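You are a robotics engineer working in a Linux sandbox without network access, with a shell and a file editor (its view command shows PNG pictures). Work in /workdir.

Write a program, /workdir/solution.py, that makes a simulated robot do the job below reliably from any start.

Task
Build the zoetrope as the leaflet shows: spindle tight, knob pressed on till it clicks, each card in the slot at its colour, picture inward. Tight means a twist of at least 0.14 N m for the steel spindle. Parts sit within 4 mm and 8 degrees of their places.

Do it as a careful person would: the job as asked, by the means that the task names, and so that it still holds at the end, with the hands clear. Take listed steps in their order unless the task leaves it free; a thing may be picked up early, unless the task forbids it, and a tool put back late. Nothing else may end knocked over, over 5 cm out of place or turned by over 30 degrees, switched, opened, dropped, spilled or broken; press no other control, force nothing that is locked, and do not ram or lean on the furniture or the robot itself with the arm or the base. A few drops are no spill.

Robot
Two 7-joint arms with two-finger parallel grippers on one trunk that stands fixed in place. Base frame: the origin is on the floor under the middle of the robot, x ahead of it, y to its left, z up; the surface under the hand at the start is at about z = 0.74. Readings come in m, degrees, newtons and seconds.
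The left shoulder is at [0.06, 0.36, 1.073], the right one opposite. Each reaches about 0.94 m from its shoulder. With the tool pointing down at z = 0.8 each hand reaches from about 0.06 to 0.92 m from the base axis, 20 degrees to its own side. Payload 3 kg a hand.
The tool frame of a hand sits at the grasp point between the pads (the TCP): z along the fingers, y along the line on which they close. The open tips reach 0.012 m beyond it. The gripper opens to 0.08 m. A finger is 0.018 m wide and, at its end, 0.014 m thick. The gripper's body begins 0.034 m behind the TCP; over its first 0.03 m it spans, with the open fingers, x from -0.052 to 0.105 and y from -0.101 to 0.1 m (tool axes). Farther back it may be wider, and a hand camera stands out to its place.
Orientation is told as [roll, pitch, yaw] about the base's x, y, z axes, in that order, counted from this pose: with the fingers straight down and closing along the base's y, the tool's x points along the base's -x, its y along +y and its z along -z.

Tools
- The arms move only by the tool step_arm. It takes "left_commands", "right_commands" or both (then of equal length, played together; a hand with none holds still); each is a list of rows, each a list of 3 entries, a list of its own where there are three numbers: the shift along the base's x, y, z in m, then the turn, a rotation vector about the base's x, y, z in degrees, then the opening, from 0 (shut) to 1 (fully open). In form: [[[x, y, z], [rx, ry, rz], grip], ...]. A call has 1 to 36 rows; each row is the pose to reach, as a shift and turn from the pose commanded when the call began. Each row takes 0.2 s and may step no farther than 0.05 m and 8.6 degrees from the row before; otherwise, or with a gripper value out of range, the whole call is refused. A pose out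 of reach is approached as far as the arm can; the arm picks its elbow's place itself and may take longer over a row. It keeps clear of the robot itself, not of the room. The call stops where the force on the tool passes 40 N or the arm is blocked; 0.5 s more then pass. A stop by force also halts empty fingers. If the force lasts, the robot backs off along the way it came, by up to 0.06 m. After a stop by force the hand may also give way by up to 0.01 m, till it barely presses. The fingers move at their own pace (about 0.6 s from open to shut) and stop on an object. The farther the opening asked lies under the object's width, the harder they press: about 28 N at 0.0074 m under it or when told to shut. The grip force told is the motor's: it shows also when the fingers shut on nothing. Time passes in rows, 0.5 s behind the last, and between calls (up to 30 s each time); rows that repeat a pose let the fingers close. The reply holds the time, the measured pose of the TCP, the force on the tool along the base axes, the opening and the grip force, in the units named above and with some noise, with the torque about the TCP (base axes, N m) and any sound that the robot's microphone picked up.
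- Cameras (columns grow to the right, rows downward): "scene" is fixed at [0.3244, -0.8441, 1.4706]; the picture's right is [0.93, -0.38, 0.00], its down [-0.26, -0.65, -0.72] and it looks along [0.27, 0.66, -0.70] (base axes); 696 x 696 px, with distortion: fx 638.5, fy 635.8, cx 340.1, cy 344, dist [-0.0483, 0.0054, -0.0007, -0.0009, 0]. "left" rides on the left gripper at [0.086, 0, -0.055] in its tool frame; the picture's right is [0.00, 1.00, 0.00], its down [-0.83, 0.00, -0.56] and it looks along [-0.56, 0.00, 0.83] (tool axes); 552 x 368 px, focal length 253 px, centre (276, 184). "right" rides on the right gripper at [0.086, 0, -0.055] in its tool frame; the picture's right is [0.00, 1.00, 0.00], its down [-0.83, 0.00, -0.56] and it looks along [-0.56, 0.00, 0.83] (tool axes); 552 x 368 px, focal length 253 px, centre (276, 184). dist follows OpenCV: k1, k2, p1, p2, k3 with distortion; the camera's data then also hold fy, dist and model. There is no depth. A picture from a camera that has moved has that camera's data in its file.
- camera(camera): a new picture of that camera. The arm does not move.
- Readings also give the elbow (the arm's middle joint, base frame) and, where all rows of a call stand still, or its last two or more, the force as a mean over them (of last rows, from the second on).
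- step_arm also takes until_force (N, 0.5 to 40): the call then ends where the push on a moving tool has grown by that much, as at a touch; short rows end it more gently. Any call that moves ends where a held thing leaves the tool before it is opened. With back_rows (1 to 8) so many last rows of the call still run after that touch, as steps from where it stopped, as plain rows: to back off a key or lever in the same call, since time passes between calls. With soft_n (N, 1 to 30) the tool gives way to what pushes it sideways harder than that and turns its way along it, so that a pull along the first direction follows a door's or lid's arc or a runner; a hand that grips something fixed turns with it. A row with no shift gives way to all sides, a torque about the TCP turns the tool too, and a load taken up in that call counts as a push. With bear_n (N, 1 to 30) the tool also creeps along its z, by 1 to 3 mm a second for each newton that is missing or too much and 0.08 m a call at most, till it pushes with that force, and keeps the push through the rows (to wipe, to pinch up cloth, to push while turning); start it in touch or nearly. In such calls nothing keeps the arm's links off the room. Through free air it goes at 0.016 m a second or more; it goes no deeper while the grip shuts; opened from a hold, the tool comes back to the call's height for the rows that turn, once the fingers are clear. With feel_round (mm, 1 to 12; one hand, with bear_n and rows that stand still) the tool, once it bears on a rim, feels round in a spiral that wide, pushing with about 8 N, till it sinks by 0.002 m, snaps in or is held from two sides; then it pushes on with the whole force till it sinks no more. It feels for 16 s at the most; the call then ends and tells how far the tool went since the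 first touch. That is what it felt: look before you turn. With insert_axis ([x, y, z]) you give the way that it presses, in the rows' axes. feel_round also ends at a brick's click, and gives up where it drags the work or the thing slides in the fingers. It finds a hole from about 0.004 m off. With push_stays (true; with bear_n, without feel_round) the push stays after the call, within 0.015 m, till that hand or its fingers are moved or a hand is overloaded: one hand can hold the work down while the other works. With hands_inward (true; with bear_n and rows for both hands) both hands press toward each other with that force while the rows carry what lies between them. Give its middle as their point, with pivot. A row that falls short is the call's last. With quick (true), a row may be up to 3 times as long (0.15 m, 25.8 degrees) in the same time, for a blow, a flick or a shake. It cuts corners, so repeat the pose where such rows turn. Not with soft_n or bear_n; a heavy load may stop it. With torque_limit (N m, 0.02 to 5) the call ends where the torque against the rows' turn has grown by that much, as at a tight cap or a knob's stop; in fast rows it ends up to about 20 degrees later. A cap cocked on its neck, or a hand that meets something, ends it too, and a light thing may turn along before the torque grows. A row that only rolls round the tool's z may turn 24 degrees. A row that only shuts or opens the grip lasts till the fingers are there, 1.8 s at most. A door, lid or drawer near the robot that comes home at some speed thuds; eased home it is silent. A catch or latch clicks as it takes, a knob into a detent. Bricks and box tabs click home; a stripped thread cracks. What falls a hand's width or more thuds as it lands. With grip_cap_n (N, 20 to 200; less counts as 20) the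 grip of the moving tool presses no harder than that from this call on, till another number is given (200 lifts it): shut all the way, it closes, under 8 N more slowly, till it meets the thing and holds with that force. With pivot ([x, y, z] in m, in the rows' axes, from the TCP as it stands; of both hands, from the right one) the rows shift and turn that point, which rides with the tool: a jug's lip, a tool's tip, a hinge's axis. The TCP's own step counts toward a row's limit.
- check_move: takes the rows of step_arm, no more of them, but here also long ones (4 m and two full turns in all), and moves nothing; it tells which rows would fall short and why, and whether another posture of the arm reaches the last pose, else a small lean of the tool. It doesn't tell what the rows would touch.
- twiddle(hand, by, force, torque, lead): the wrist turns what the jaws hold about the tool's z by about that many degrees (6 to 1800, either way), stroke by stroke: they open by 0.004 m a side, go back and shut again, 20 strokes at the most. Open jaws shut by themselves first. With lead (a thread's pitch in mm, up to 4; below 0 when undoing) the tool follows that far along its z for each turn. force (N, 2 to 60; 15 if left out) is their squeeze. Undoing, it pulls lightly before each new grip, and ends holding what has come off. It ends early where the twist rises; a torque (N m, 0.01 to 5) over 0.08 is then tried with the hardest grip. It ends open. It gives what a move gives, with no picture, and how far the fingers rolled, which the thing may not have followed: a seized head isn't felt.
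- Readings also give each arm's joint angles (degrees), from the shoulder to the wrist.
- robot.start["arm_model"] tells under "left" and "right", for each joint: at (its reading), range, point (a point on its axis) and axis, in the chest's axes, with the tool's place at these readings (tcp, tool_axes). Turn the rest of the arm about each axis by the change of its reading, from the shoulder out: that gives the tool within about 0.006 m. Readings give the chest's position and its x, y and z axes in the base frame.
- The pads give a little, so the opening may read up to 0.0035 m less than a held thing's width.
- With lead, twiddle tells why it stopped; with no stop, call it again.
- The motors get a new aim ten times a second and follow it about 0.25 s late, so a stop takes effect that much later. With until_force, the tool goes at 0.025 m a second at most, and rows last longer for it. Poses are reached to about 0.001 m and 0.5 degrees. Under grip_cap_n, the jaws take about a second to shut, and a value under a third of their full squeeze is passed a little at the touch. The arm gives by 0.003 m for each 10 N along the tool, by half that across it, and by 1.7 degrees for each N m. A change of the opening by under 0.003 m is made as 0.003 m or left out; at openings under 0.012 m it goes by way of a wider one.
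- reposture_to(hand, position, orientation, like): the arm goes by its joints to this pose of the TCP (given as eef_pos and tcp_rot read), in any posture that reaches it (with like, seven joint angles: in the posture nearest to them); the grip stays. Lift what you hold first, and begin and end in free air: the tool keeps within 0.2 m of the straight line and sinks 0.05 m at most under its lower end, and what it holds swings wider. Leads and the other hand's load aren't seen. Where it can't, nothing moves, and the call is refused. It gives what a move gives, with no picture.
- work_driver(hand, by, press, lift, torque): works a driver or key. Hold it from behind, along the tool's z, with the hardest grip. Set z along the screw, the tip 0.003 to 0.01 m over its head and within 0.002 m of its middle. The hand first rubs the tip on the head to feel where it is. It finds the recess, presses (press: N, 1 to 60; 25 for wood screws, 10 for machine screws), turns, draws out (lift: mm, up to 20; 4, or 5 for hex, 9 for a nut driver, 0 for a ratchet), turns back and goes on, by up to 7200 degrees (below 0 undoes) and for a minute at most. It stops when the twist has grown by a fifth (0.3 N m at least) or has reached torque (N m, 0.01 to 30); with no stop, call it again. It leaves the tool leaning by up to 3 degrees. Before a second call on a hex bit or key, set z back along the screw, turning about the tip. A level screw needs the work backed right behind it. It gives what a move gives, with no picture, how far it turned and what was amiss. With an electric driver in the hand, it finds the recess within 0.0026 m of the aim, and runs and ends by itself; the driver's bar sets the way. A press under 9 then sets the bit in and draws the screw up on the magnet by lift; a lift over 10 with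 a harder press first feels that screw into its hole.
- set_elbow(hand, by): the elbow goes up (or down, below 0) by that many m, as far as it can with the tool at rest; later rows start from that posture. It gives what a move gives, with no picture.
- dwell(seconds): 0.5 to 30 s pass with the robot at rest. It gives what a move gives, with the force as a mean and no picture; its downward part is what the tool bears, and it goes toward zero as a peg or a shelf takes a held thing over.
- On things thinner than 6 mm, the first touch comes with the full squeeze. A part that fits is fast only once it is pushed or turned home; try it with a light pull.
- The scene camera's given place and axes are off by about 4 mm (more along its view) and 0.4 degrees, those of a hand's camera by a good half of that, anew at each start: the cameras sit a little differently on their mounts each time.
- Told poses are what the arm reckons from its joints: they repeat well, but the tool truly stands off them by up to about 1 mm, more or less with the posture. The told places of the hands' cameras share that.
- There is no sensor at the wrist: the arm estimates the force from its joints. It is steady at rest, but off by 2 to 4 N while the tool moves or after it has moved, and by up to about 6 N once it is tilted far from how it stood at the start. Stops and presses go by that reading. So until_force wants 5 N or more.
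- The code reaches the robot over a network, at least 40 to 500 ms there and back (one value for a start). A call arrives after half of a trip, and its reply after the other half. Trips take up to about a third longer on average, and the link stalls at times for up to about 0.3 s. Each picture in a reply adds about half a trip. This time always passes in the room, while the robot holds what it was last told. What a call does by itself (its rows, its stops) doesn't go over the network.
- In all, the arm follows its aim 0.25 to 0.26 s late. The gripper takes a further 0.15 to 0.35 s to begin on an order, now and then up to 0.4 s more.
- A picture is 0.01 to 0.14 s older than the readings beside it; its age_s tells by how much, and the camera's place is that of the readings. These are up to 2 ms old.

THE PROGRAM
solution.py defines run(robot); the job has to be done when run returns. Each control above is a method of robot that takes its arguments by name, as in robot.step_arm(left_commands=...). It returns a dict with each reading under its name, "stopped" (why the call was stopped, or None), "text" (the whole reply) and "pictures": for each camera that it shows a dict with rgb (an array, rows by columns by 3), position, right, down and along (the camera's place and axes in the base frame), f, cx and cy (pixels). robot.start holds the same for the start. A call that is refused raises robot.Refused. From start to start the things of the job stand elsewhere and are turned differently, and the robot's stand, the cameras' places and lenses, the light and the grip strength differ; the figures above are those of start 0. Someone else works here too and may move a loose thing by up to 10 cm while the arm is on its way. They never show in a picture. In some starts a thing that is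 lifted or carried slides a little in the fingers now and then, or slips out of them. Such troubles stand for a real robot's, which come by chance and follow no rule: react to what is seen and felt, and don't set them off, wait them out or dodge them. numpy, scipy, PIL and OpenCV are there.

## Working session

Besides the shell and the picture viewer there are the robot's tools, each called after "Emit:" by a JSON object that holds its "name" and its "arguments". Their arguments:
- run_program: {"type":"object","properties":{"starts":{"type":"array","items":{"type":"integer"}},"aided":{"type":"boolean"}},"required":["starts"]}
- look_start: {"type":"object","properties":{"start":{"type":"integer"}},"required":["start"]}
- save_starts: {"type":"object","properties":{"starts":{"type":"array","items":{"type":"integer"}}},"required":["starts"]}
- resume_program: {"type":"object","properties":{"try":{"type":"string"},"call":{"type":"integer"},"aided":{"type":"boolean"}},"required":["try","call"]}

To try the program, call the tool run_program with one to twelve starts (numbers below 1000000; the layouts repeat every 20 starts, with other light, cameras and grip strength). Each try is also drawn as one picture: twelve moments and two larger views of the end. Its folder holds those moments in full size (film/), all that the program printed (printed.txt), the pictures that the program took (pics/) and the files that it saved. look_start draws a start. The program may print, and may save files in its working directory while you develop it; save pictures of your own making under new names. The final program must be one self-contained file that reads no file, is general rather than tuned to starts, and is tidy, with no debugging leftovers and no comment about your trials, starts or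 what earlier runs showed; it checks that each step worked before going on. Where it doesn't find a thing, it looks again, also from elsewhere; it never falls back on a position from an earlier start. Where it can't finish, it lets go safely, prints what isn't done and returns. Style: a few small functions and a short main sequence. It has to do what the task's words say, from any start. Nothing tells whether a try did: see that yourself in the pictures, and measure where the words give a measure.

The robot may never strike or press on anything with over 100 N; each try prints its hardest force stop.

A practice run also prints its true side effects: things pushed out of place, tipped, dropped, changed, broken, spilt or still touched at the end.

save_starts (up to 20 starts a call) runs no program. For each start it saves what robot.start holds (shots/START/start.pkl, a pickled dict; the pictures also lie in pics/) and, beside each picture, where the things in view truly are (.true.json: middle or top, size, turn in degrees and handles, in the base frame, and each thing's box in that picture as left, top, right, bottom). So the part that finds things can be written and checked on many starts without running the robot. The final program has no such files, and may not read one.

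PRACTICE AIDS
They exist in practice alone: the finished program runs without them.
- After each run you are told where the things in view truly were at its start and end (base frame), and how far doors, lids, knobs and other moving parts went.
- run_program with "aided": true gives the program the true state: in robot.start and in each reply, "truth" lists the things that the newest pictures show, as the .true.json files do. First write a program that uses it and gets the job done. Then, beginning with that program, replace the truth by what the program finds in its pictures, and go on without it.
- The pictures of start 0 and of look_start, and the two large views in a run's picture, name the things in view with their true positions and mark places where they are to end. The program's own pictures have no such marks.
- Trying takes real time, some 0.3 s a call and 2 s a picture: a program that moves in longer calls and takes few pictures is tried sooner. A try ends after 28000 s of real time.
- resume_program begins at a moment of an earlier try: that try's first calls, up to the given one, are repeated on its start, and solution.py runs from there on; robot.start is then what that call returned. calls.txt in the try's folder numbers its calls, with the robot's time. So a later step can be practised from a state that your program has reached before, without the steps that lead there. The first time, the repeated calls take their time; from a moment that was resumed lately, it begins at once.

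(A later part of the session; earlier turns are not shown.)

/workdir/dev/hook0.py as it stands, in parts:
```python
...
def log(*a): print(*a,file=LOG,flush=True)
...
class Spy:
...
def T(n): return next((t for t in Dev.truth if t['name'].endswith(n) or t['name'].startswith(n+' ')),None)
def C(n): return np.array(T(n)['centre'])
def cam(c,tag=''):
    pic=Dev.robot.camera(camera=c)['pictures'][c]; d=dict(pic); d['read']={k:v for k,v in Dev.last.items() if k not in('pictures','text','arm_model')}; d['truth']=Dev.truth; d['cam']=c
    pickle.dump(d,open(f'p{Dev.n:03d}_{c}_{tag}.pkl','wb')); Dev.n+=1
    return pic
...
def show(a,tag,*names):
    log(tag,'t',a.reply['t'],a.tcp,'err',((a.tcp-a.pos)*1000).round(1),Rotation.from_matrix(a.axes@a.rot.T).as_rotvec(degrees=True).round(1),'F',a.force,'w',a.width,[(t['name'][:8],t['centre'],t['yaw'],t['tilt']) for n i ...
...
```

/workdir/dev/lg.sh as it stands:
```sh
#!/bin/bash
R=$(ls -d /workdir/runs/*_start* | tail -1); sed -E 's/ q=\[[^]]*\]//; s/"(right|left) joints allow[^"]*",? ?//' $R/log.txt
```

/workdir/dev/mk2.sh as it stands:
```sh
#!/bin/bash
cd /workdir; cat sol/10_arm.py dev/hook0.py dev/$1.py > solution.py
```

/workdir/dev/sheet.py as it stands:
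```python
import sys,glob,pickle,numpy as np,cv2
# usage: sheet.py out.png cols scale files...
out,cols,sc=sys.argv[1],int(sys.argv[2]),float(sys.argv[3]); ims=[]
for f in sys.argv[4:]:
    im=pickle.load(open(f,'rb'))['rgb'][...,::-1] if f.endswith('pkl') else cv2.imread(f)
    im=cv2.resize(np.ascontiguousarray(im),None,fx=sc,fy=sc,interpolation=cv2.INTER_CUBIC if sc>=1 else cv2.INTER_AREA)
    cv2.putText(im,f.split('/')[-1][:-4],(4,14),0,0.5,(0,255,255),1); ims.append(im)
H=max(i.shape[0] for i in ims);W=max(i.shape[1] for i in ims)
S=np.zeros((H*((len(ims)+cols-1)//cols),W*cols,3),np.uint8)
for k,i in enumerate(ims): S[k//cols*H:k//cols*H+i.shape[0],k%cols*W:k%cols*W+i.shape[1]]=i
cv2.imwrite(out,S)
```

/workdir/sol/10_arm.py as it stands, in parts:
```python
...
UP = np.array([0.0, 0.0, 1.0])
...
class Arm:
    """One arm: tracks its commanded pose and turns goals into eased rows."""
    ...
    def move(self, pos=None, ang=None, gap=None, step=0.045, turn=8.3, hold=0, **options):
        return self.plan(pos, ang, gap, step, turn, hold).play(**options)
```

Emit:
{"name": "resume_program", "arguments": {"try": "014_start19", "call": 223, "aided": true}}

```text
start 19: the program ran to its end; ended at 474 s after 49 calls; force stops 0; side effects: none; picture: runs/016_start19/film.png
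truly, at the start (base frame, m): zoetrope foot middle [0.586, 0.007, 0.757], turned 94.0 degrees; brass bearing ring middle [0.528, -0.361, 0.763], turned 22.0 degrees; red zoetrope card middle [0.546, 0.401, 0.788], turned -91.0 degrees; orange zoetrope card middle [0.61, 0.256, 0.788], turned -91.0 degrees; yellow zoetrope card middle [0.743, 0.326, 0.788], turned -91.0 degrees; green zoetrope card middle [0.612, 0.4, 0.788], turned -91.0 degrees; teal zoetrope card middle [0.676, 0.255, 0.788], turned -91.0 degrees; blue zoetrope card middle [0.545, 0.329, 0.788], turned -91.0 degrees; purple zoetrope card middle [0.678, 0.399, 0.788], turned -91.0 degrees; pink zoetrope card middle [0.742, 0.254, 0.788], turned -91.0 degrees; brown zoetrope card middle [0.611, 0.328, 0.788], turned -91.0 degrees; grey zoetrope card middle [0.744, 0.398, 0.788], turned -91.0 degrees; white zoetrope card middle [0.544, 0.257, 0.788], turned -91.0 degrees; black zoetrope card middle [0.677, 0.327, 0.788], turned -91.0 degrees; slotted zoetrope dish middle [0.668, -0.173, 0.773], turned -2.0 degrees; steel spindle middle [0.505, -0.22, 0.786], turned -76.0 degrees
truly, at the end (base frame, m): zoetrope foot middle [0.585, 0.007, 0.757], turned 94.0 degrees; red zoetrope card middle [0.546, 0.401, 0.788], turned -91.0 degrees; orange zoetrope card middle [0.61, 0.256, 0.788], turned -91.0 degrees; yellow zoetrope card middle [0.743, 0.326, 0.788], turned -91.0 degrees; green zoetrope card middle [0.612, 0.4, 0.788], turned -91.0 degrees; teal zoetrope card middle [0.676, 0.255, 0.788], turned -91.0 degrees; blue zoetrope card middle [0.545, 0.329, 0.788], turned -91.0 degrees; purple zoetrope card middle [0.678, 0.399, 0.788], turned -91.0 degrees; pink zoetrope card middle [0.742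, 0.254, 0.788], turned -91.0 degrees; brown zoetrope card middle [0.611, 0.328, 0.788], turned -91.0 degrees; grey zoetrope card middle [0.744, 0.398, 0.788], turned -91.0 degrees; white zoetrope card middle [0.544, 0.257, 0.788], turned -91.0 degrees; black zoetrope card middle [0.677, 0.327, 0.788], turned -91.0 degrees; slotted zoetrope dish middle [0.585, 0.006, 0.813], turned -3.0 degrees; spindle knob middle [0.585, 0.007, 0.838], turned -163.0 degrees; zoetrope parts board middle [0.613, -0.225, 0.749], turned -75.0 degrees
```

```bash
cd /workdir; dev/lg.sh | grep -v None | cut -c1-400; R=$(ls -d runs/*_start* | tail -1); python3 dev/sheet.py v/a.png 4 0.8 $R/p*t_*.pkl
```

```text
down t 415.6 [ 0.662  -0.4157  0.7605] err [ 0.   0.3 -0.5] [0.4 0.2 0.2] F [0.  0.5 0.3] w 0.0364 [('spindle ', [0.662, -0.416, 0.749], -7.0, 180)] []
gripped t 416.8 [ 0.6619 -0.4156  0.7605] err [-0.1  0.4 -0.5] [0.4 0.2 0.2] F [0.2 0.6 0.3] w 0.0224 [('spindle ', [0.661, -0.416, 0.749], -7.0, 179)] []
giver t 426.1 [0.5005 0.0002 1.0001] err [0.5 0.2 0.1] [-0.1 -0.3 -0.1] F [-1.   1.7 -0.4] w 0.0224 [] []
[ 12.   13.7   9.4 134.9 107.2  77.2 -61.1] [0.208, -0.3151, 1.3611]
taker t 433.3 [0.5    0.1198 1.0003] err [ 0.  -0.2  0.3] [ 0.1 -0.   0.3] F [1.3 0.5 2.1] w 0.036 [] []
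[ -5.8  10.1  10.8 140.4  93.5  85.6  29.4] [0.1961, 0.3581, 1.37]
taker t 435.3 [0.5003 0.0601 1.    ] err [0.3 0.1 0. ] [-0.  -0.   0.1] F [1.7 3.  3.9] w 0.036 [('spindle ', [0.5, 0.01, 1.0], 1.0, 90)] []
in t 439.5 [0.5001 0.0199 1.0001] err [ 0.1 -0.1  0.1] [0.1 0.  0.1] F [0.5 1.8 1.9] w 0.036 [('spindle ', [0.5, 0.011, 1.0], 1.0, 90)] []
closed t 441.7 [0.5003 0.0201 1.0001] err [0.3 0.1 0.1] [0.1 0.  0.1] F [1.3 1.9 1.9] w 0.0224 [('spindle ', [0.5, 0.011, 1.0], 1.0, 90)] []
giver t 441.7 [0.5001 0.0001 1.0001] err [0.1 0.1 0.1] [-0.1 -0.3 -0. ] F [-1.3  4.  -0.4] w 0.0224 [] []
open t 443.1 [0.5002 0.0001 1.0001] err [0.2 0.1 0.1] [-0.1 -0.3  0.1] F [-0.8  3.9 -0.5] w 0.0396 [('spindle ', [0.5, 0.011, 1.0], 1.0, 90)] []
over t 455.8 [0.5849 0.0072 0.9197] err [-0.1  0.2 -0.3] [ 0.2  0.1 -0.1] F [-1.8 -2.1  2. ] w 0.0224 [('spindle ', [0.585, 0.007, 0.91], -163.0, 1), ('steel sp', [0.585, 0.007, 0.802], -76.0, 0)] []
over t 457.4 [0.5846 0.0068 0.868 ] err [-0.4 -0.2  0. ] [0.2 0.  0. ] F [ 0.  -2.   2.7] w 0.0224 [('spindle ', [0.585, 0.007, 0.859], -163.0, 1), ('steel sp', [0.585, 0.007, 0.802], -76.0, 0)] []
touch t 460.8 [0.585  0.0072 0.8483] err [0. 0. 0.] [0. 0. 0.] F [ 0.4 -1.8  3.2] w 0.0224 [('spindle ', [0.585, 0.007, 0.839], -163.0, 1), ('slotted ', [0.585, 0.007, 0.813], -3.0, 0)] ["stopped in row 11 (left hand): the force on the tool changed by as much as was asked; the commanded pose now lies on the row's line, as far along as the tool go"]
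press t 461.8 [0.5851 0.007  0.8482] err [ 0.1 -0.2  1.4] [-0.3 -0.3 -0.1] F [-0.3 -1.1  6.3] w 0.0224 [('spindle ', [0.585, 0.007, 0.839], -163.0, 0), ('slotted ', [0.585, 0.007, 0.813], -3.0, 0)] []
{'name': 'spindle knob', 'centre': [0.585, 0.007, 0.839], 'size': [0.024, 0.024, 0.018], 'yaw': -163.0, 'tilt': 0, 'foot_top_z': [0.83, 0.848]}
press t 462.7 [0.5851 0.0069 0.8481] err [ 0.1 -0.3  2.8] [-0.3 -0.3 -0.1] F [-1.3  0.   8.5] w 0.0224 [('spindle ', [0.585, 0.007, 0.839], -163.0, 0), ('slotted ', [0.585, 0.007, 0.813], -3.0, 0)] []
{'name': 'spindle knob', 'centre': [0.585, 0.007, 0.839], 'size': [0.024, 0.024, 0.018], 'yaw': -163.0, 'tilt': 0, 'foot_top_z': [0.83, 0.848]}
press t 463.7 [0.5851 0.0069 0.8481] err [ 0.1 -0.3  4.3] [-0.4 -0.3 -0.1] F [-0.5 -1.3  9.9] w 0.0224 [('spindle ', [0.585, 0.007, 0.839], -163.0, 0), ('slotted ', [0.585, 0.007, 0.813], -3.0, 0)] []
{'name': 'spindle knob', 'centre': [0.585, 0.007, 0.839], 'size': [0.024, 0.024, 0.018], 'yaw': -163.0, 'tilt': 0, 'foot_top_z': [0.83, 0.848]}
press t 464.7 [0.5852 0.0068 0.848 ] err [ 0.2 -0.4  5.7] [-0.2 -0.3 -0. ] F [-3.3  1.6 15.2] w 0.0224 [('spindle ', [0.585, 0.007, 0.839], -163.0, 0), ('slotted ', [0.585, 0.007, 0.813], -3.0, 0)] []
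{'name': 'spindle knob', 'centre': [0.585, 0.007, 0.839], 'size': [0.024, 0.024, 0.018], 'yaw': -163.0, 'tilt': 0, 'foot_top_z': [0.83, 0.848]}
press t 465.7 [0.5852 0.0068 0.848 ] err [ 0.2 -0.4  7.2] [-0.3 -0.4 -0.1] F [-2.6  0.4 16.6] w 0.0224 [('spindle ', [0.585, 0.007, 0.839], -163.0, 0), ('slotted ', [0.585, 0.007, 0.813], -3.0, 0)] []
{'name': 'spindle knob', 'centre': [0.585, 0.007, 0.839], 'size': [0.024, 0.024, 0.018], 'yaw': -163.0, 'tilt': 0, 'foot_top_z': [0.83, 0.848]}
press t 466.6 [0.5852 0.007  0.8473] err [ 0.2 -0.2  8. ] [-0.2 -0.4 -0.1] F [-4.1  1.7 20.6] w 0.0224 [('spindle ', [0.585, 0.007, 0.838], -163.0, 0), ('slotted ', [0.585, 0.007, 0.813], -3.0, 0)] ['heard: snap']
{'name': 'spindle knob', 'centre': [0.585, 0.007, 0.838], 'size': [0.024, 0.024, 0.018], 'yaw': -163.0, 'tilt': 0, 'foot_top_z': [0.829, 0.847]}
press t 467.6 [0.5853 0.0069 0.8473] err [ 0.3 -0.3  9.5] [-0.1 -0.4 -0. ] F [-5.4  3.5 22.2] w 0.0224 [('spindle ', [0.585, 0.007, 0.838], -163.0, 0), ('slotted ', [0.585, 0.007, 0.813], -3.0, 0)] []
{'name': 'spindle knob', 'centre': [0.585, 0.007, 0.838], 'size': [0.024, 0.024, 0.018], 'yaw': -163.0, 'tilt': 0, 'foot_top_z': [0.829, 0.847]}
press t 468.6 [0.5853 0.0068 0.8473] err [ 0.3 -0.4 11. ] [-0.1 -0.4 -0. ] F [-6.5  4.5 26.2] w 0.0224 [('spindle ', [0.585, 0.007, 0.838], -163.0, 0), ('slotted ', [0.585, 0.006, 0.813], -3.0, 0)] []
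{'name': 'spindle knob', 'centre': [0.585, 0.007, 0.838], 'size': [0.024, 0.024, 0.018], 'yaw': -163.0, 'tilt': 0, 'foot_top_z': [0.829, 0.847]}
press t 469.6 [0.5853 0.0068 0.8473] err [ 0.3 -0.4 12.5] [-0.1 -0.4 -0. ] F [-7.3  5.5 28.8] w 0.0224 [('spindle ', [0.585, 0.007, 0.838], -164.0, 0), ('slotted ', [0.585, 0.006, 0.813], -3.0, 0)] []
{'name': 'spindle knob', 'centre': [0.585, 0.007, 0.838], 'size': [0.024, 0.024, 0.018], 'yaw': -164.0, 'tilt': 0, 'foot_top_z': [0.829, 0.847]}
end t 473.1 [0.5853 0.0071 0.9069] err [ 0.   0.3 -0.4] [-0.2 -0.3 -0. ] F [-2.1 -0.4  1.7] w 0.0404 [('spindle ', [0.585, 0.007, 0.838], -163.0, 0), ('slotted ', [0.585, 0.006, 0.813], -3.0, 0)] []
```

View /workdir/v/a.png

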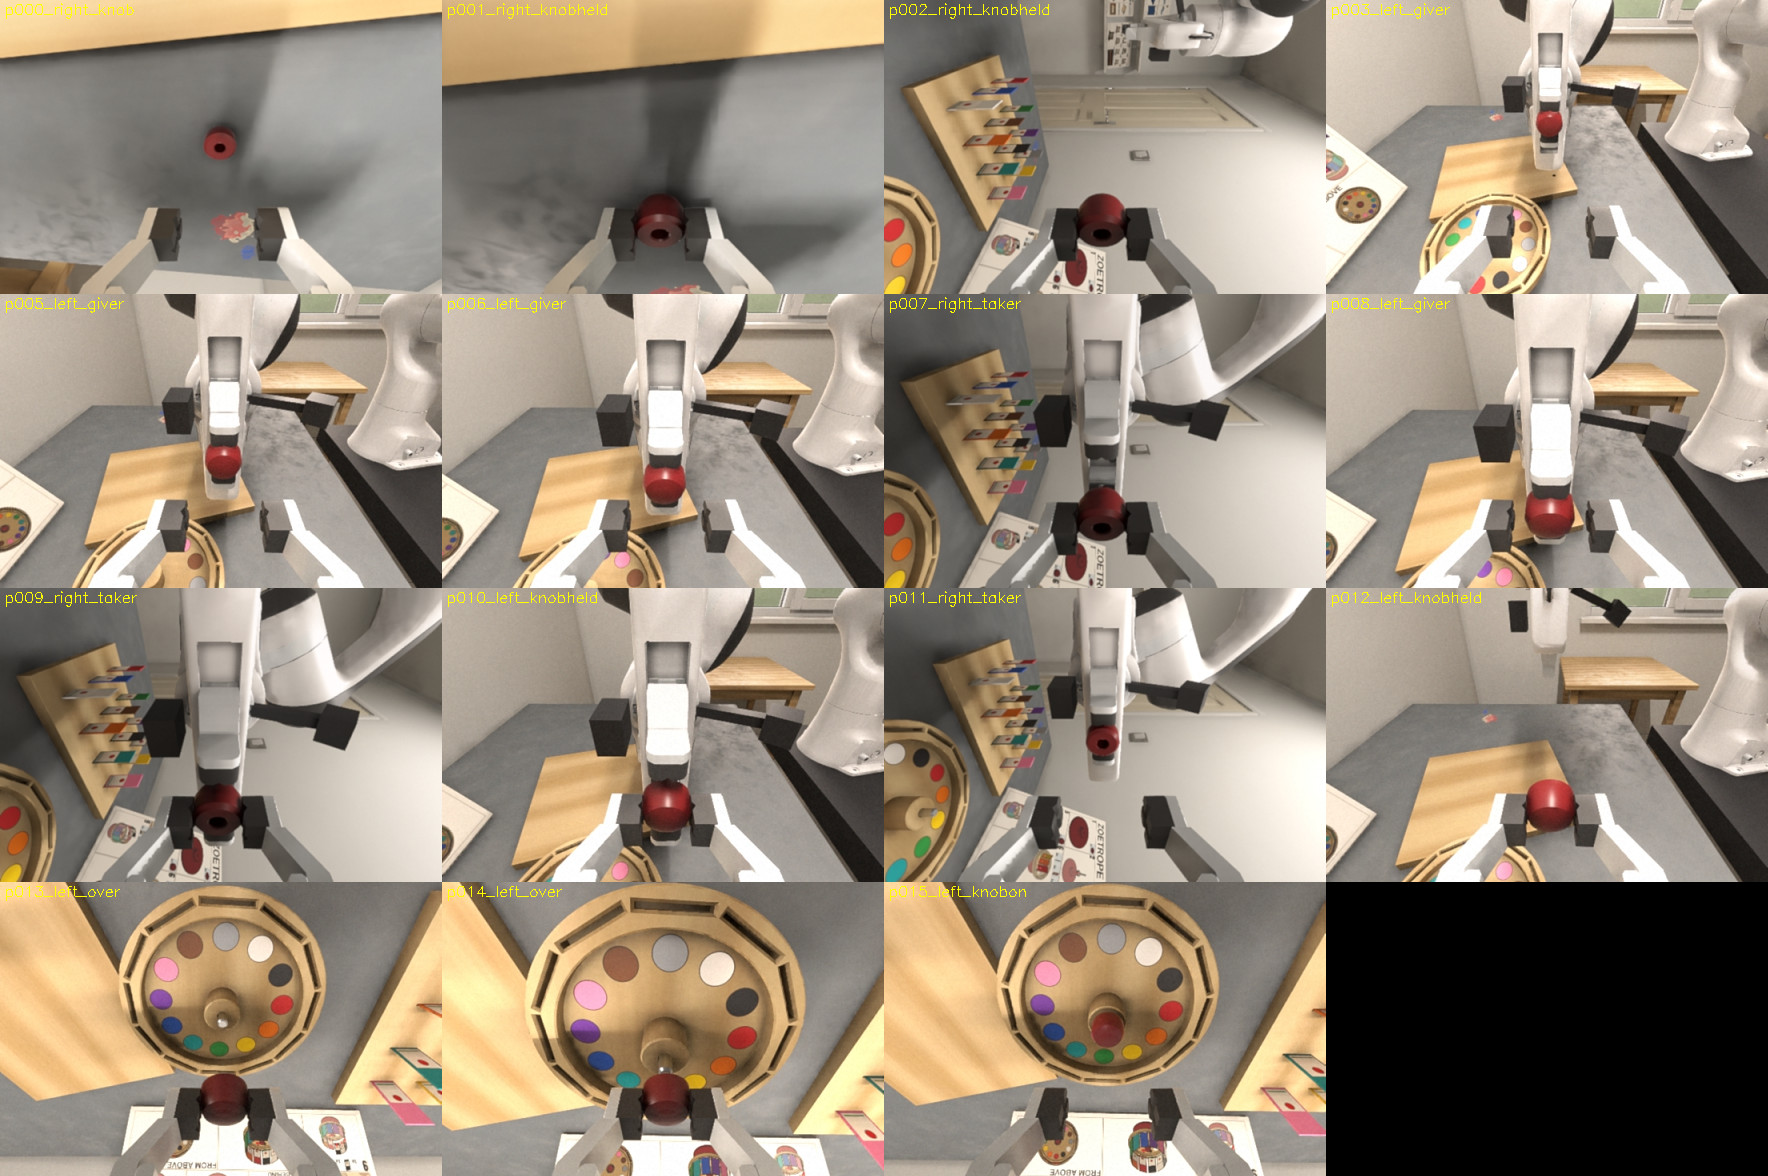

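```bash
cd /workdir
tail -3 runs/016_start19/calls.txt
cat > dev/e12.py <<'EOF'
def run(robot):
    robot=Spy(robot); l=Arm(robot,'left')
    def lim(): log('  q',l.joints,[v for k,v in l.reply.items() if 'allow' in k])
    lim(); cam('left','dish'); d=T('dish'); D=np.array(d['centre'])
    l.move([.5,.33,1.0],[0],gap=0.024); cam('left','rack'); lim(); l.move([.6,.33,.95],[0]); cam('left','rack'); l.move([.52,.33,.90],[0,-15]); cam('left','rack'); cam('scene'); l.move([.52,.33,.95],[0,0]); cam('left','rack')
    cards={n:T(n) for n in 'red orange yellow green teal blue'.split()}
    for k,(n,t) in enumerate(cards.items()):
        c=np.array(t['centre']); psi=t['yaw']+90; phi=d['yaw']+90-30*k
        s=-90 if phi>30 else 90
        l.move([c[0],c[1],.9],[psi+s],gap=0.024); cam('left','pre'); lim()
        l.move([c[0],c[1],.824],step=0.02); cam('left','at'); show(l,'at',n); l.move(gap=0); show(l,'grip',n); l.move(l.pos+[0,0,0.03],step=0.01); l.move([c[0],c[1],.94]); cam('left','held'); show(l,'up',n)
        u=np.array([np.cos(np.radians(phi)),np.sin(np.radians(phi)),0]); v=np.cross(UP,u)
        P=D+0.079*u+[0,0,0.0015,0.0025,0,0][k]*u+[0,0,0,0,0.0015,0.003][k]*v
        l.move([P[0],P[1],.98]); l.move(ang=[phi+s]); lim(); l.move([P[0],P[1],.903],step=0.02); cam('left','over'); show(l,'over',n,'dish')
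        l.move([P[0],P[1],.87],step=0.005,until_force=5); show(l,'in',n,'dish'); cam('left','in')
        l.move(gap=0.016); show(l,'open',n,'dish'); l.move([P[0],P[1],.95],step=0.03); cam('left','done'); show(l,'done',n,'dish'); d=T('dish'); l.move([P[0],P[1],.98])
    l.move([.585,.007,.98],[0]); cam('left','dish'); cam('scene')
EOF
dev/mk2.sh e12
```

```text
270 471.9 s step_arm
271 473.1 s step_arm
272 473.4 s camera
```

Emit:
{"name": "resume_program", "arguments": {"try": "016_start19", "call": 271, "aided": true}}

```text
start 19: the program ran to its end; ended at 640 s after 121 calls; force stops 0; side effects: none; picture: runs/017_start19/film.png
truly, at the start (base frame, m): zoetrope foot middle [0.586, 0.007, 0.757], turned 94.0 degrees; brass bearing ring middle [0.528, -0.361, 0.763], turned 22.0 degrees; red zoetrope card middle [0.546, 0.401, 0.788], turned -91.0 degrees; orange zoetrope card middle [0.61, 0.256, 0.788], turned -91.0 degrees; yellow zoetrope card middle [0.743, 0.326, 0.788], turned -91.0 degrees; green zoetrope card middle [0.612, 0.4, 0.788], turned -91.0 degrees; teal zoetrope card middle [0.676, 0.255, 0.788], turned -91.0 degrees; blue zoetrope card middle [0.545, 0.329, 0.788], turned -91.0 degrees; purple zoetrope card middle [0.678, 0.399, 0.788], turned -91.0 degrees; pink zoetrope card middle [0.742, 0.254, 0.788], turned -91.0 degrees; brown zoetrope card middle [0.611, 0.328, 0.788], turned -91.0 degrees; grey zoetrope card middle [0.744, 0.398, 0.788], turned -91.0 degrees; white zoetrope card middle [0.544, 0.257, 0.788], turned -91.0 degrees; black zoetrope card middle [0.677, 0.327, 0.788], turned -91.0 degrees; slotted zoetrope dish middle [0.668, -0.173, 0.773], turned -2.0 degrees; steel spindle middle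 [0.505, -0.22, 0.786], turned -76.0 degrees
truly, at the end (base frame, m): zoetrope foot middle [0.585, 0.007, 0.757], turned 94.0 degrees; red zoetrope card middle [0.588, 0.083, 0.845], turned -2.0 degrees; orange zoetrope card middle [0.626, 0.071, 0.845], turned -32.0 degrees; yellow zoetrope card middle [0.652, 0.042, 0.845], turned -62.0 degrees; green zoetrope card middle [0.667, 0.003, 0.845], turned -92.0 degrees; teal zoetrope card middle [0.65, -0.034, 0.845], turned -122.0 degrees; blue zoetrope card middle [0.623, -0.064, 0.845], turned -152.0 degrees; purple zoetrope card middle [0.677, 0.399, 0.788], turned -91.0 degrees; pink zoetrope card middle [0.74, 0.254, 0.788], turned -91.0 degrees; brown zoetrope card middle [0.61, 0.328, 0.788], turned -91.0 degrees; grey zoetrope card middle [0.742, 0.398, 0.788], turned -91.0 degrees; white zoetrope card middle [0.543, 0.256, 0.788], turned -91.0 degrees; black zoetrope card middle [0.676, 0.327, 0.788], turned -91.0 degrees; slotted zoetrope dish middle [0.585, 0.007, 0.813], turned -2.0 degrees; spindle knob middle [0.585, 0.007, 0.838], turned -163.0 degrees; zoetrope parts board middle [0.613, -0.225, 0.749], turned -75.0 degrees
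```

```bash
cd /workdir; dev/lg.sh | cut -c1-260; R=$(ls -d runs/*_start* | tail -1); python3 dev/sheet.py v/a.png 4 0.8 $(ls $R/p*left_*.pkl | head -11) $(ls $R/p*left_*.pkl | tail -5)
```

```text
  q [-13.2  39.4  53.1 106.5 -38.8  53.9  57.8] [[280.0, -70.0]]
  q [-108.2   31.3  113.8  142.3  -34.4   56.6   29.6] [[260.0, -100.0]]
  q [-86.2  41.3  81.1 135.2 -55.   53.  -58.1] [[160.0, -200.0]]
at t 488.8 [0.5467 0.4004 0.8246] err [ 0.7 -0.6  0.6] [0.2 0.2 0.2] F [-1.2  0.2  1.8] w 0.0244 [('red zoet', [0.546, 0.401, 0.788], -91.0, 2)] []
grip t 490.6 [0.5467 0.4006 0.8235] err [ 0.7 -0.4 -0.5] [ 0.2 -0.   0.2] F [ 0.  -0.1  1.6] w 0.002 [('red zoet', [0.547, 0.401, 0.788], -91.0, 0)] []
up t 493.9 [0.5458 0.4001 0.9404] err [-0.2 -0.9  0.4] [0.2 0.2 0.3] F [-0.9 -1.2  1. ] w 0.002 [('red zoet', [0.546, 0.4, 0.905], -91.0, 0)] []
  q [-28.3  26.7  60.8 112.9 -27.6  56.8  42.7] [[270.0, -80.0]]
over t 502.4 [0.5891 0.0844 0.9029] err [-0.  -0.5 -0.1] [-0.1  0.3 -0.2] F [ 1.  -0.2  2.9] w 0.002 [('red zoet', [0.589, 0.084, 0.867], -3.0, 0), ('slotted ', [0.585, 0.006, 0.813], -3.0, 0)] []
in t 505.3 [0.5896 0.0851 0.8786] err [0. 0. 0.] [0. 0. 0.] F [ 1.2 -2.2  4.4] w 0.002 [('red zoet', [0.589, 0.085, 0.843], -3.0, 0), ('slotted ', [0.585, 0.007, 0.813], -3.0, 2)] ["stopped in row 8 (left hand): the force on the tool changed by as much as was 
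open t 507.2 [0.5895 0.0843 0.879 ] err [-0.1 -0.8  0.4] [ 0.2 -0.1 -0.1] F [ 0.3 -1.4  2.3] w 0.016 [('red zoet', [0.589, 0.084, 0.845], -3.0, 2), ('slotted ', [0.585, 0.006, 0.813], -3.0, 0)] []
done t 508.8 [0.5882 0.084  0.9499] err [-0.9 -0.9 -0.1] [ 0.2 -0.2 -0.2] F [ 0.1 -0.3 -0.2] w 0.016 [('red zoet', [0.589, 0.084, 0.845], -3.0, 2), ('slotted ', [0.585, 0.006, 0.813], -3.0, 0)] []
  q [-54.4  39.7  68.2 122.  -48.3  52.4 -48.7] [[170.0, -190.0]]
at t 516.0 [0.609  0.255  0.8236] err [-1.  -1.  -0.4] [-0.1 -0.1 -0.1] F [-2.6  1.3  1.4] w 0.024 [('orange z', [0.609, 0.256, 0.788], -91.0, 2)] []
grip t 517.7 [0.6093 0.2552 0.8239] err [-0.7 -0.8 -0.1] [-0.1 -0.3 -0.1] F [-1.6  1.8  1.7] w 0.002 [('orange z', [0.61, 0.256, 0.788], -91.0, 1)] []
up t 520.9 [0.6097 0.2558 0.9391] err [-0.3 -0.2 -0.9] [-0.1 -0.1 -0.1] F [-0.1  1.3  1.1] w 0.002 [('orange z', [0.609, 0.256, 0.904], -91.0, 0)] []
  q [-23.3  34.3  58.5 103.4 -33.6  61.2  14.5] [[240.0, -110.0]]
over t 528.2 [0.6269 0.0713 0.9025] err [-1.1 -1.  -0.5] [ 0.1 -0.4  0.2] F [-2.2 -0.7  4. ] w 0.002 [('orange z', [0.627, 0.072, 0.867], -33.0, 0), ('slotted ', [0.585, 0.006, 0.813], -3.0, 0)] []
in t 531.1 [0.6284 0.0713 0.8789] err [0. 0. 0.] [0. 0. 0.] F [-0.6  0.8  4.1] w 0.002 [('orange z', [0.628, 0.072, 0.843], -33.0, 1), ('slotted ', [0.585, 0.007, 0.813], -3.0, 2)] ["stopped in row 9 (left hand): the force on the tool changed by as much as was
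open t 533.0 [0.6278 0.0715 0.8782] err [-0.6  0.2 -0.7] [-0.1  0.3 -0.3] F [-1.7  0.1  3.5] w 0.016 [('orange z', [0.626, 0.07, 0.845], -33.0, 5), ('slotted ', [0.585, 0.007, 0.813], -3.0, 0)] []
done t 534.6 [0.6265 0.0725 0.95  ] err [-1.5  0.2  0. ] [-0.1  0.2 -0.3] F [-1.2 -1.4  2.7] w 0.016 [('orange z', [0.626, 0.07, 0.845], -33.0, 5), ('slotted ', [0.585, 0.007, 0.813], -3.0, 0)] []
  q [-20.4  37.8  27.5  94.8 -20.8  52.4 104. ] [[330.0, -50.0]]
at t 542.6 [0.7419 0.3263 0.8235] err [-1.1  0.3 -0.5] [-0.1 -0.2 -0.1] F [-1.2 -0.3  1.2] w 0.024 [('yellow z', [0.742, 0.326, 0.788], -91.0, 2)] []
grip t 544.4 [0.7422 0.3264 0.8238] err [-0.8  0.4 -0.2] [-0.1 -0.4  0. ] F [-0.5 -0.3  1.4] w 0.002 [('yellow z', [0.743, 0.326, 0.788], -91.0, 1)] []
up t 547.6 [0.7418 0.3261 0.9391] err [-1.2  0.1 -0.9] [-0.1 -0.2 -0.1] F [-0.4 -0.4  0. ] w 0.002 [('yellow z', [0.742, 0.325, 0.904], -91.0, 0)] []
  q [ 78.4  49.9 -67.8  91.7  48.2  71.8 118.8] [[350.0, 0.0]]
over t 554.5 [0.6557 0.043  0.9018] err [-1.   0.5 -1.2] [ 0.  -0.2  0. ] F [ 0.5 -1.1  2.5] w 0.002 [('yellow z', [0.656, 0.043, 0.866], -63.0, 0), ('slotted ', [0.585, 0.007, 0.813], -3.0, 0)] []
in t 557.4 [0.656  0.0429 0.879 ] err [0. 0. 0.] [0. 0. 0.] F [-1.5 -1.8  2.5] w 0.002 [('yellow z', [0.656, 0.042, 0.843], -63.0, 0), ('slotted ', [0.585, 0.007, 0.813], -3.0, 2)] ["stopped in row 8 (left hand): the force on the tool changed by as much as was
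open t 559.3 [0.656  0.0428 0.8789] err [ 0.  -0.1 -0.1] [ 0.  -0.2  0. ] F [-1.1 -1.7  1.3] w 0.016 [('yellow z', [0.656, 0.043, 0.845], -63.0, 1), ('slotted ', [0.585, 0.007, 0.813], -3.0, 0)] []
done t 560.9 [0.6571 0.0426 0.9496] err [ 0.4  0.1 -0.4] [ 0.3  0.  -0. ] F [-1.9 -1.6  0.7] w 0.016 [('yellow z', [0.656, 0.043, 0.845], -63.0, 1), ('slotted ', [0.585, 0.007, 0.813], -3.0, 0)] []
  q [ 61.4  38.1 -68.  123.2  47.   51.3  53.6] [[290.0, -70.0]]
at t 567.6 [0.6118 0.4001 0.8235] err [-0.2  0.1 -0.5] [ 0.2 -0.  -0. ] F [-1.4  0.7  0.4] w 0.024 [('green zo', [0.611, 0.4, 0.788], -91.0, 2)] []
grip t 569.4 [0.612  0.4    0.8236] err [ 0.   0.  -0.4] [ 0.2 -0.1 -0. ] F [-0.8  0.6  0.3] w 0.002 [('green zo', [0.612, 0.4, 0.788], -91.0, 0)] []
up t 572.6 [0.6121 0.4001 0.9384] err [ 0.1  0.1 -1.6] [ 0.2 -0.  -0. ] F [-0.8 -0.6 -0.1] w 0.002 [('green zo', [0.612, 0.4, 0.904], -91.0, 0)] []
  q [ 73.2  50.2 -60.9  83.3  44.5  72.8  94.9] [[330.0, -30.0]]
over t 578.9 [0.6666 0.0018 0.9025] err [ 0.2  0.1 -0.5] [ 0.2 -0.  -0. ] F [ 0.5 -1.9  2. ] w 0.002 [('green zo', [0.666, 0.001, 0.867], -93.0, 0), ('slotted ', [0.585, 0.007, 0.813], -3.0, 0)] []
in t 581.3 [0.666  0.0017 0.8891] err [0. 0. 0.] [0. 0. 0.] F [-1.1 -0.5  1.5] w 0.002 [('green zo', [0.665, 0.001, 0.853], -93.0, 1), ('slotted ', [0.585, 0.007, 0.813], -3.0, 2)] ["stopped in row 6 (left hand): the force on the tool changed by as much as was
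open t 583.2 [0.6664 0.0019 0.8892] err [0.4 0.2 0.1] [-0.2 -0.1 -0.1] F [-0.8 -0.8  1.6] w 0.016 [('green zo', [0.667, 0.002, 0.845], -93.0, 5), ('slotted ', [0.585, 0.007, 0.813], -3.0, 0)] []
done t 584.8 [0.6662 0.0018 0.9504] err [-0.2  0.1  0.4] [-0.2 -0.1 -0.1] F [-0.5  0.6  1. ] w 0.016 [('green zo', [0.667, 0.002, 0.845], -93.0, 5), ('slotted ', [0.585, 0.007, 0.813], -3.0, 0)] []
  q [ 63.8  46.2 -61.9 107.4  48.9  57.6  68.9] [[310.0, -50.0]]
at t 591.0 [0.6762 0.2556 0.8242] err [0.2 0.6 0.2] [ 0.1 -0.4 -0.2] F [-0.2  1.   1.8] w 0.024 [('teal zoe', [0.675, 0.255, 0.788], -91.0, 3)] []
grip t 592.8 [0.6761 0.2554 0.8244] err [0.1 0.4 0.4] [ 0.1 -0.4 -0.2] F [-0.1  0.9  1.8] w 0.002 [('teal zoe', [0.676, 0.255, 0.788], -91.0, 1)] []
up t 595.9 [0.6758 0.2553 0.9397] err [-0.2  0.3 -0.3] [ 0.1 -0.4 -0.2] F [-2.1  0.2  0.1] w 0.002 [('teal zoe', [0.676, 0.255, 0.904], -91.0, 0)] []
  q [ 72.2  47.9 -54.9  81.3  39.9  71.   70.6] [[300.0, -50.0]]
over t 603.0 [ 0.6526 -0.0354  0.9026] err [ 0.5  0.4 -0.4] [-0.1 -0.3  0.1] F [0.4 0.1 0.2] w 0.0016 [('teal zoe', [0.652, -0.036, 0.866], -123.0, 0), ('slotted ', [0.585, 0.007, 0.813], -3.0, 0)] []
in t 605.8 [ 0.6517 -0.0359  0.8798] err [0. 0. 0.] [0. 0. 0.] F [1.2 0.2 4.2] w 0.0016 [('teal zoe', [0.651, -0.036, 0.843], -123.0, 0), ('slotted ', [0.585, 0.007, 0.813], -3.0, 2)] ["stopped in row 8 (left hand): the force on the tool changed by as much as 
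open t 607.6 [ 0.6518 -0.0358  0.8797] err [ 0.1  0.1 -0.1] [-0.2 -0.3  0. ] F [1.4 0.1 3. ] w 0.016 [('teal zoe', [0.649, -0.034, 0.845], -123.0, 5), ('slotted ', [0.585, 0.007, 0.813], -3.0, 0)] []
done t 609.2 [ 0.6524 -0.0356  0.9504] err [0.3 0.2 0.4] [-0.2 -0.3  0. ] F [-0.8 -0.8  0. ] w 0.016 [('teal zoe', [0.649, -0.034, 0.845], -123.0, 5), ('slotted ', [0.585, 0.007, 0.813], -3.0, 0)] []
  q [ 82.3  30.6 -77.2 136.8  44.7  45.5  61.1] [[290.0, -70.0]]
at t 616.0 [0.5457 0.329  0.8237] err [ 0.7  0.  -0.3] [-0.2  0.1 -0.1] F [ 0.  -1.2  2.6] w 0.024 [('blue zoe', [0.545, 0.328, 0.788], -91.0, 0)] []
grip t 617.8 [0.5457 0.329  0.8236] err [ 0.7  0.  -0.4] [-0.2  0.1 -0.2] F [-0.1 -1.3  2.5] w 0.002 [('blue zoe', [0.545, 0.328, 0.788], -91.0, 0)] []
up t 621.0 [0.5451 0.3294 0.9394] err [ 0.1  0.4 -0.6] [-0.2  0.2 -0.1] F [-0.2  0.5  1.7] w 0.002 [('blue zoe', [0.545, 0.329, 0.904], -91.0, 0)] []
  q [ 74.9  45.1 -52.5  83.7  37.   69.5  44.8] [[270.0, -80.0]]
over t 629.9 [ 0.6245 -0.063   0.9031] err [1.  0.  0.1] [-0.   0.1  0.1] F [-0.3  0.8  0.5] w 0.002 [('blue zoe', [0.624, -0.063, 0.867], -153.0, 0), ('slotted ', [0.585, 0.007, 0.813], -3.0, 0)] []
in t 632.3 [ 0.6239 -0.0633  0.8877] err [0. 0. 0.] [0. 0. 0.] F [-1.7  0.1  0.7] w 0.002 [('blue zoe', [0.623, -0.063, 0.852], -153.0, 0), ('slotted ', [0.585, 0.007, 0.813], -2.0, 0)] ["stopped in row 6 (left hand): the force on the tool changed by as much a
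open t 634.2 [ 0.6246 -0.0629  0.8879] err [0.7 0.4 0.2] [ 0.   0.1 -0.3] F [-1.5 -0.1  0.1] w 0.016 [('blue zoe', [0.623, -0.064, 0.845], -152.0, 2), ('slotted ', [0.585, 0.007, 0.813], -2.0, 0)] []
done t 635.8 [ 0.6238 -0.0629  0.9504] err [0.3 0.1 0.4] [ 0.   0.1 -0.4] F [-2.5  0.8  1.9] w 0.016 [('blue zoe', [0.623, -0.064, 0.845], -152.0, 2), ('slotted ', [0.585, 0.007, 0.813], -2.0, 0)] []
```

View /workdir/v/a.png

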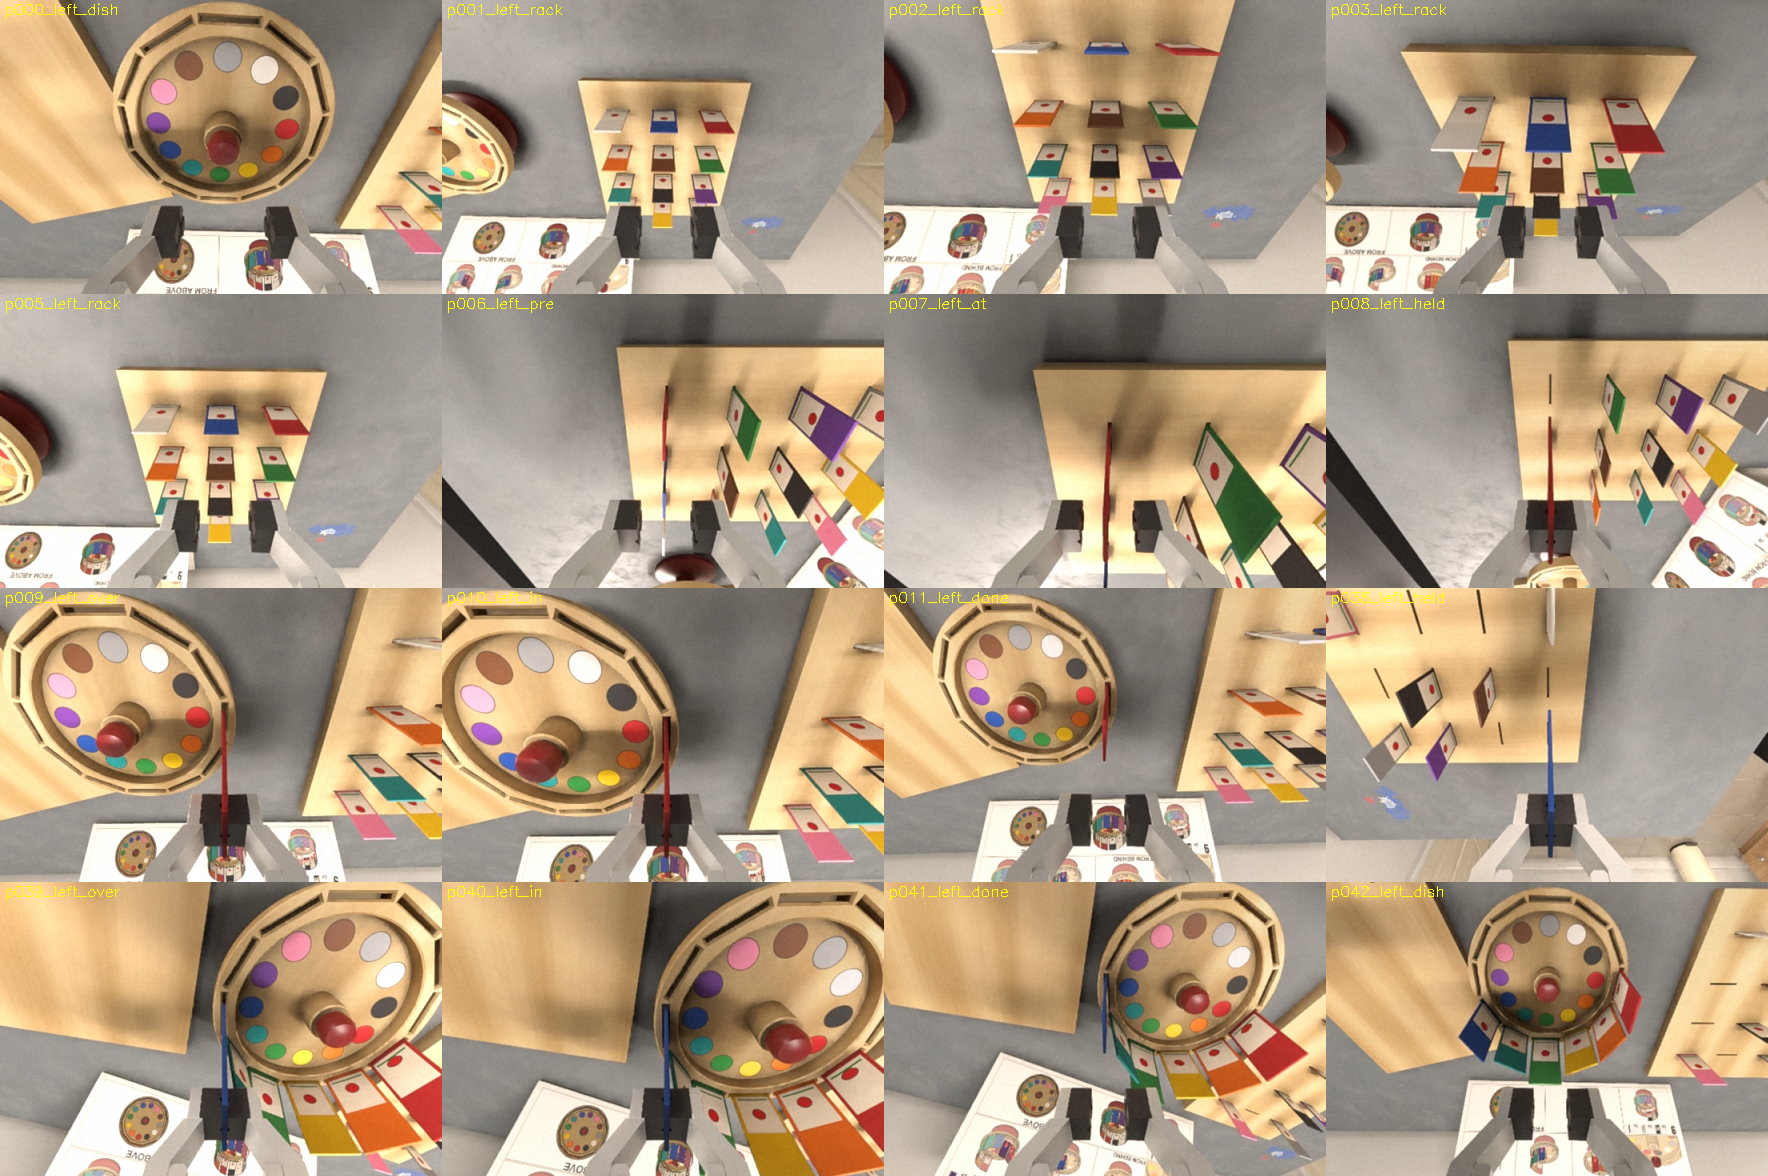

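```bash
cd /workdir
cat > dev/e13.py <<'EOF'
def run(robot):
    robot=Spy(robot); r=Arm(robot,'right'); l=Arm(robot,'left')
    l.move([.5,.33,1.0],[0],gap=0); cam('left','rack'); l.move([.6,.27,.98]); cam('left','rack'); l.move([.45,.4,1.0])
    for p in([.5,-.08,.98],[.65,-.1,.98],[.65,-.4,.98],[.5,-.4,.98]): r.move(p,[0],gap=0); cam('right','survey')
    r.move([.55,-.1,.98],gap=0.05); cam('right','survey'); F=C('foot'); print(F)
    if np.hypot(F[0]-.06,F[1]+.36)<.79:
        G=np.array([.55,F[1],0]); r.move([F[0],F[1],.85],gap=0.07); cam('right','foot'); r.move([F[0],F[1],.82]); F=C('foot'); r.move([F[0],F[1],.82]); r.move([F[0],F[1],.776],step=0.01); r.move(gap=0); show(r,'grip','foot'); cam('right','footheld')
        r.move([F[0],F[1],.79],step=0.01); r.move([G[0],G[1],.79],[40],step=0.02); show(r,'held','foot'); r.move([G[0],G[1],.772],step=0.005,until_force=5); r.move(gap=0.07); show(r,'put','foot'); r.move([G[0],G[1],.86])
    else:
        for x in(.74,.76,.78,.8,.82): log(x,robot.check_move(right_commands=[[list(np.array([x,F[1],.78])-r.pos),[0,0,0],1]])['text'])
        return
    for a,s in((r,1),(l,-1)):
        F=C('foot')
        for dx,dy,z,yaw in((0,-.09,.90,0),(0,.09,.90,0),(0,0,.82,0),(0,0,.86,90),(0,0,.82,180),(0,0,.92,180)):
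            a.move([F[0]+dx,F[1]+dy*s,z],[yaw*s],gap=0.08); cam(a.side,'cal'); show(a,'cal','foot')
        a.move([.48,-.33*s,1.0],[0])
EOF
dev/mk2.sh e13
```

```text
(no output)
```

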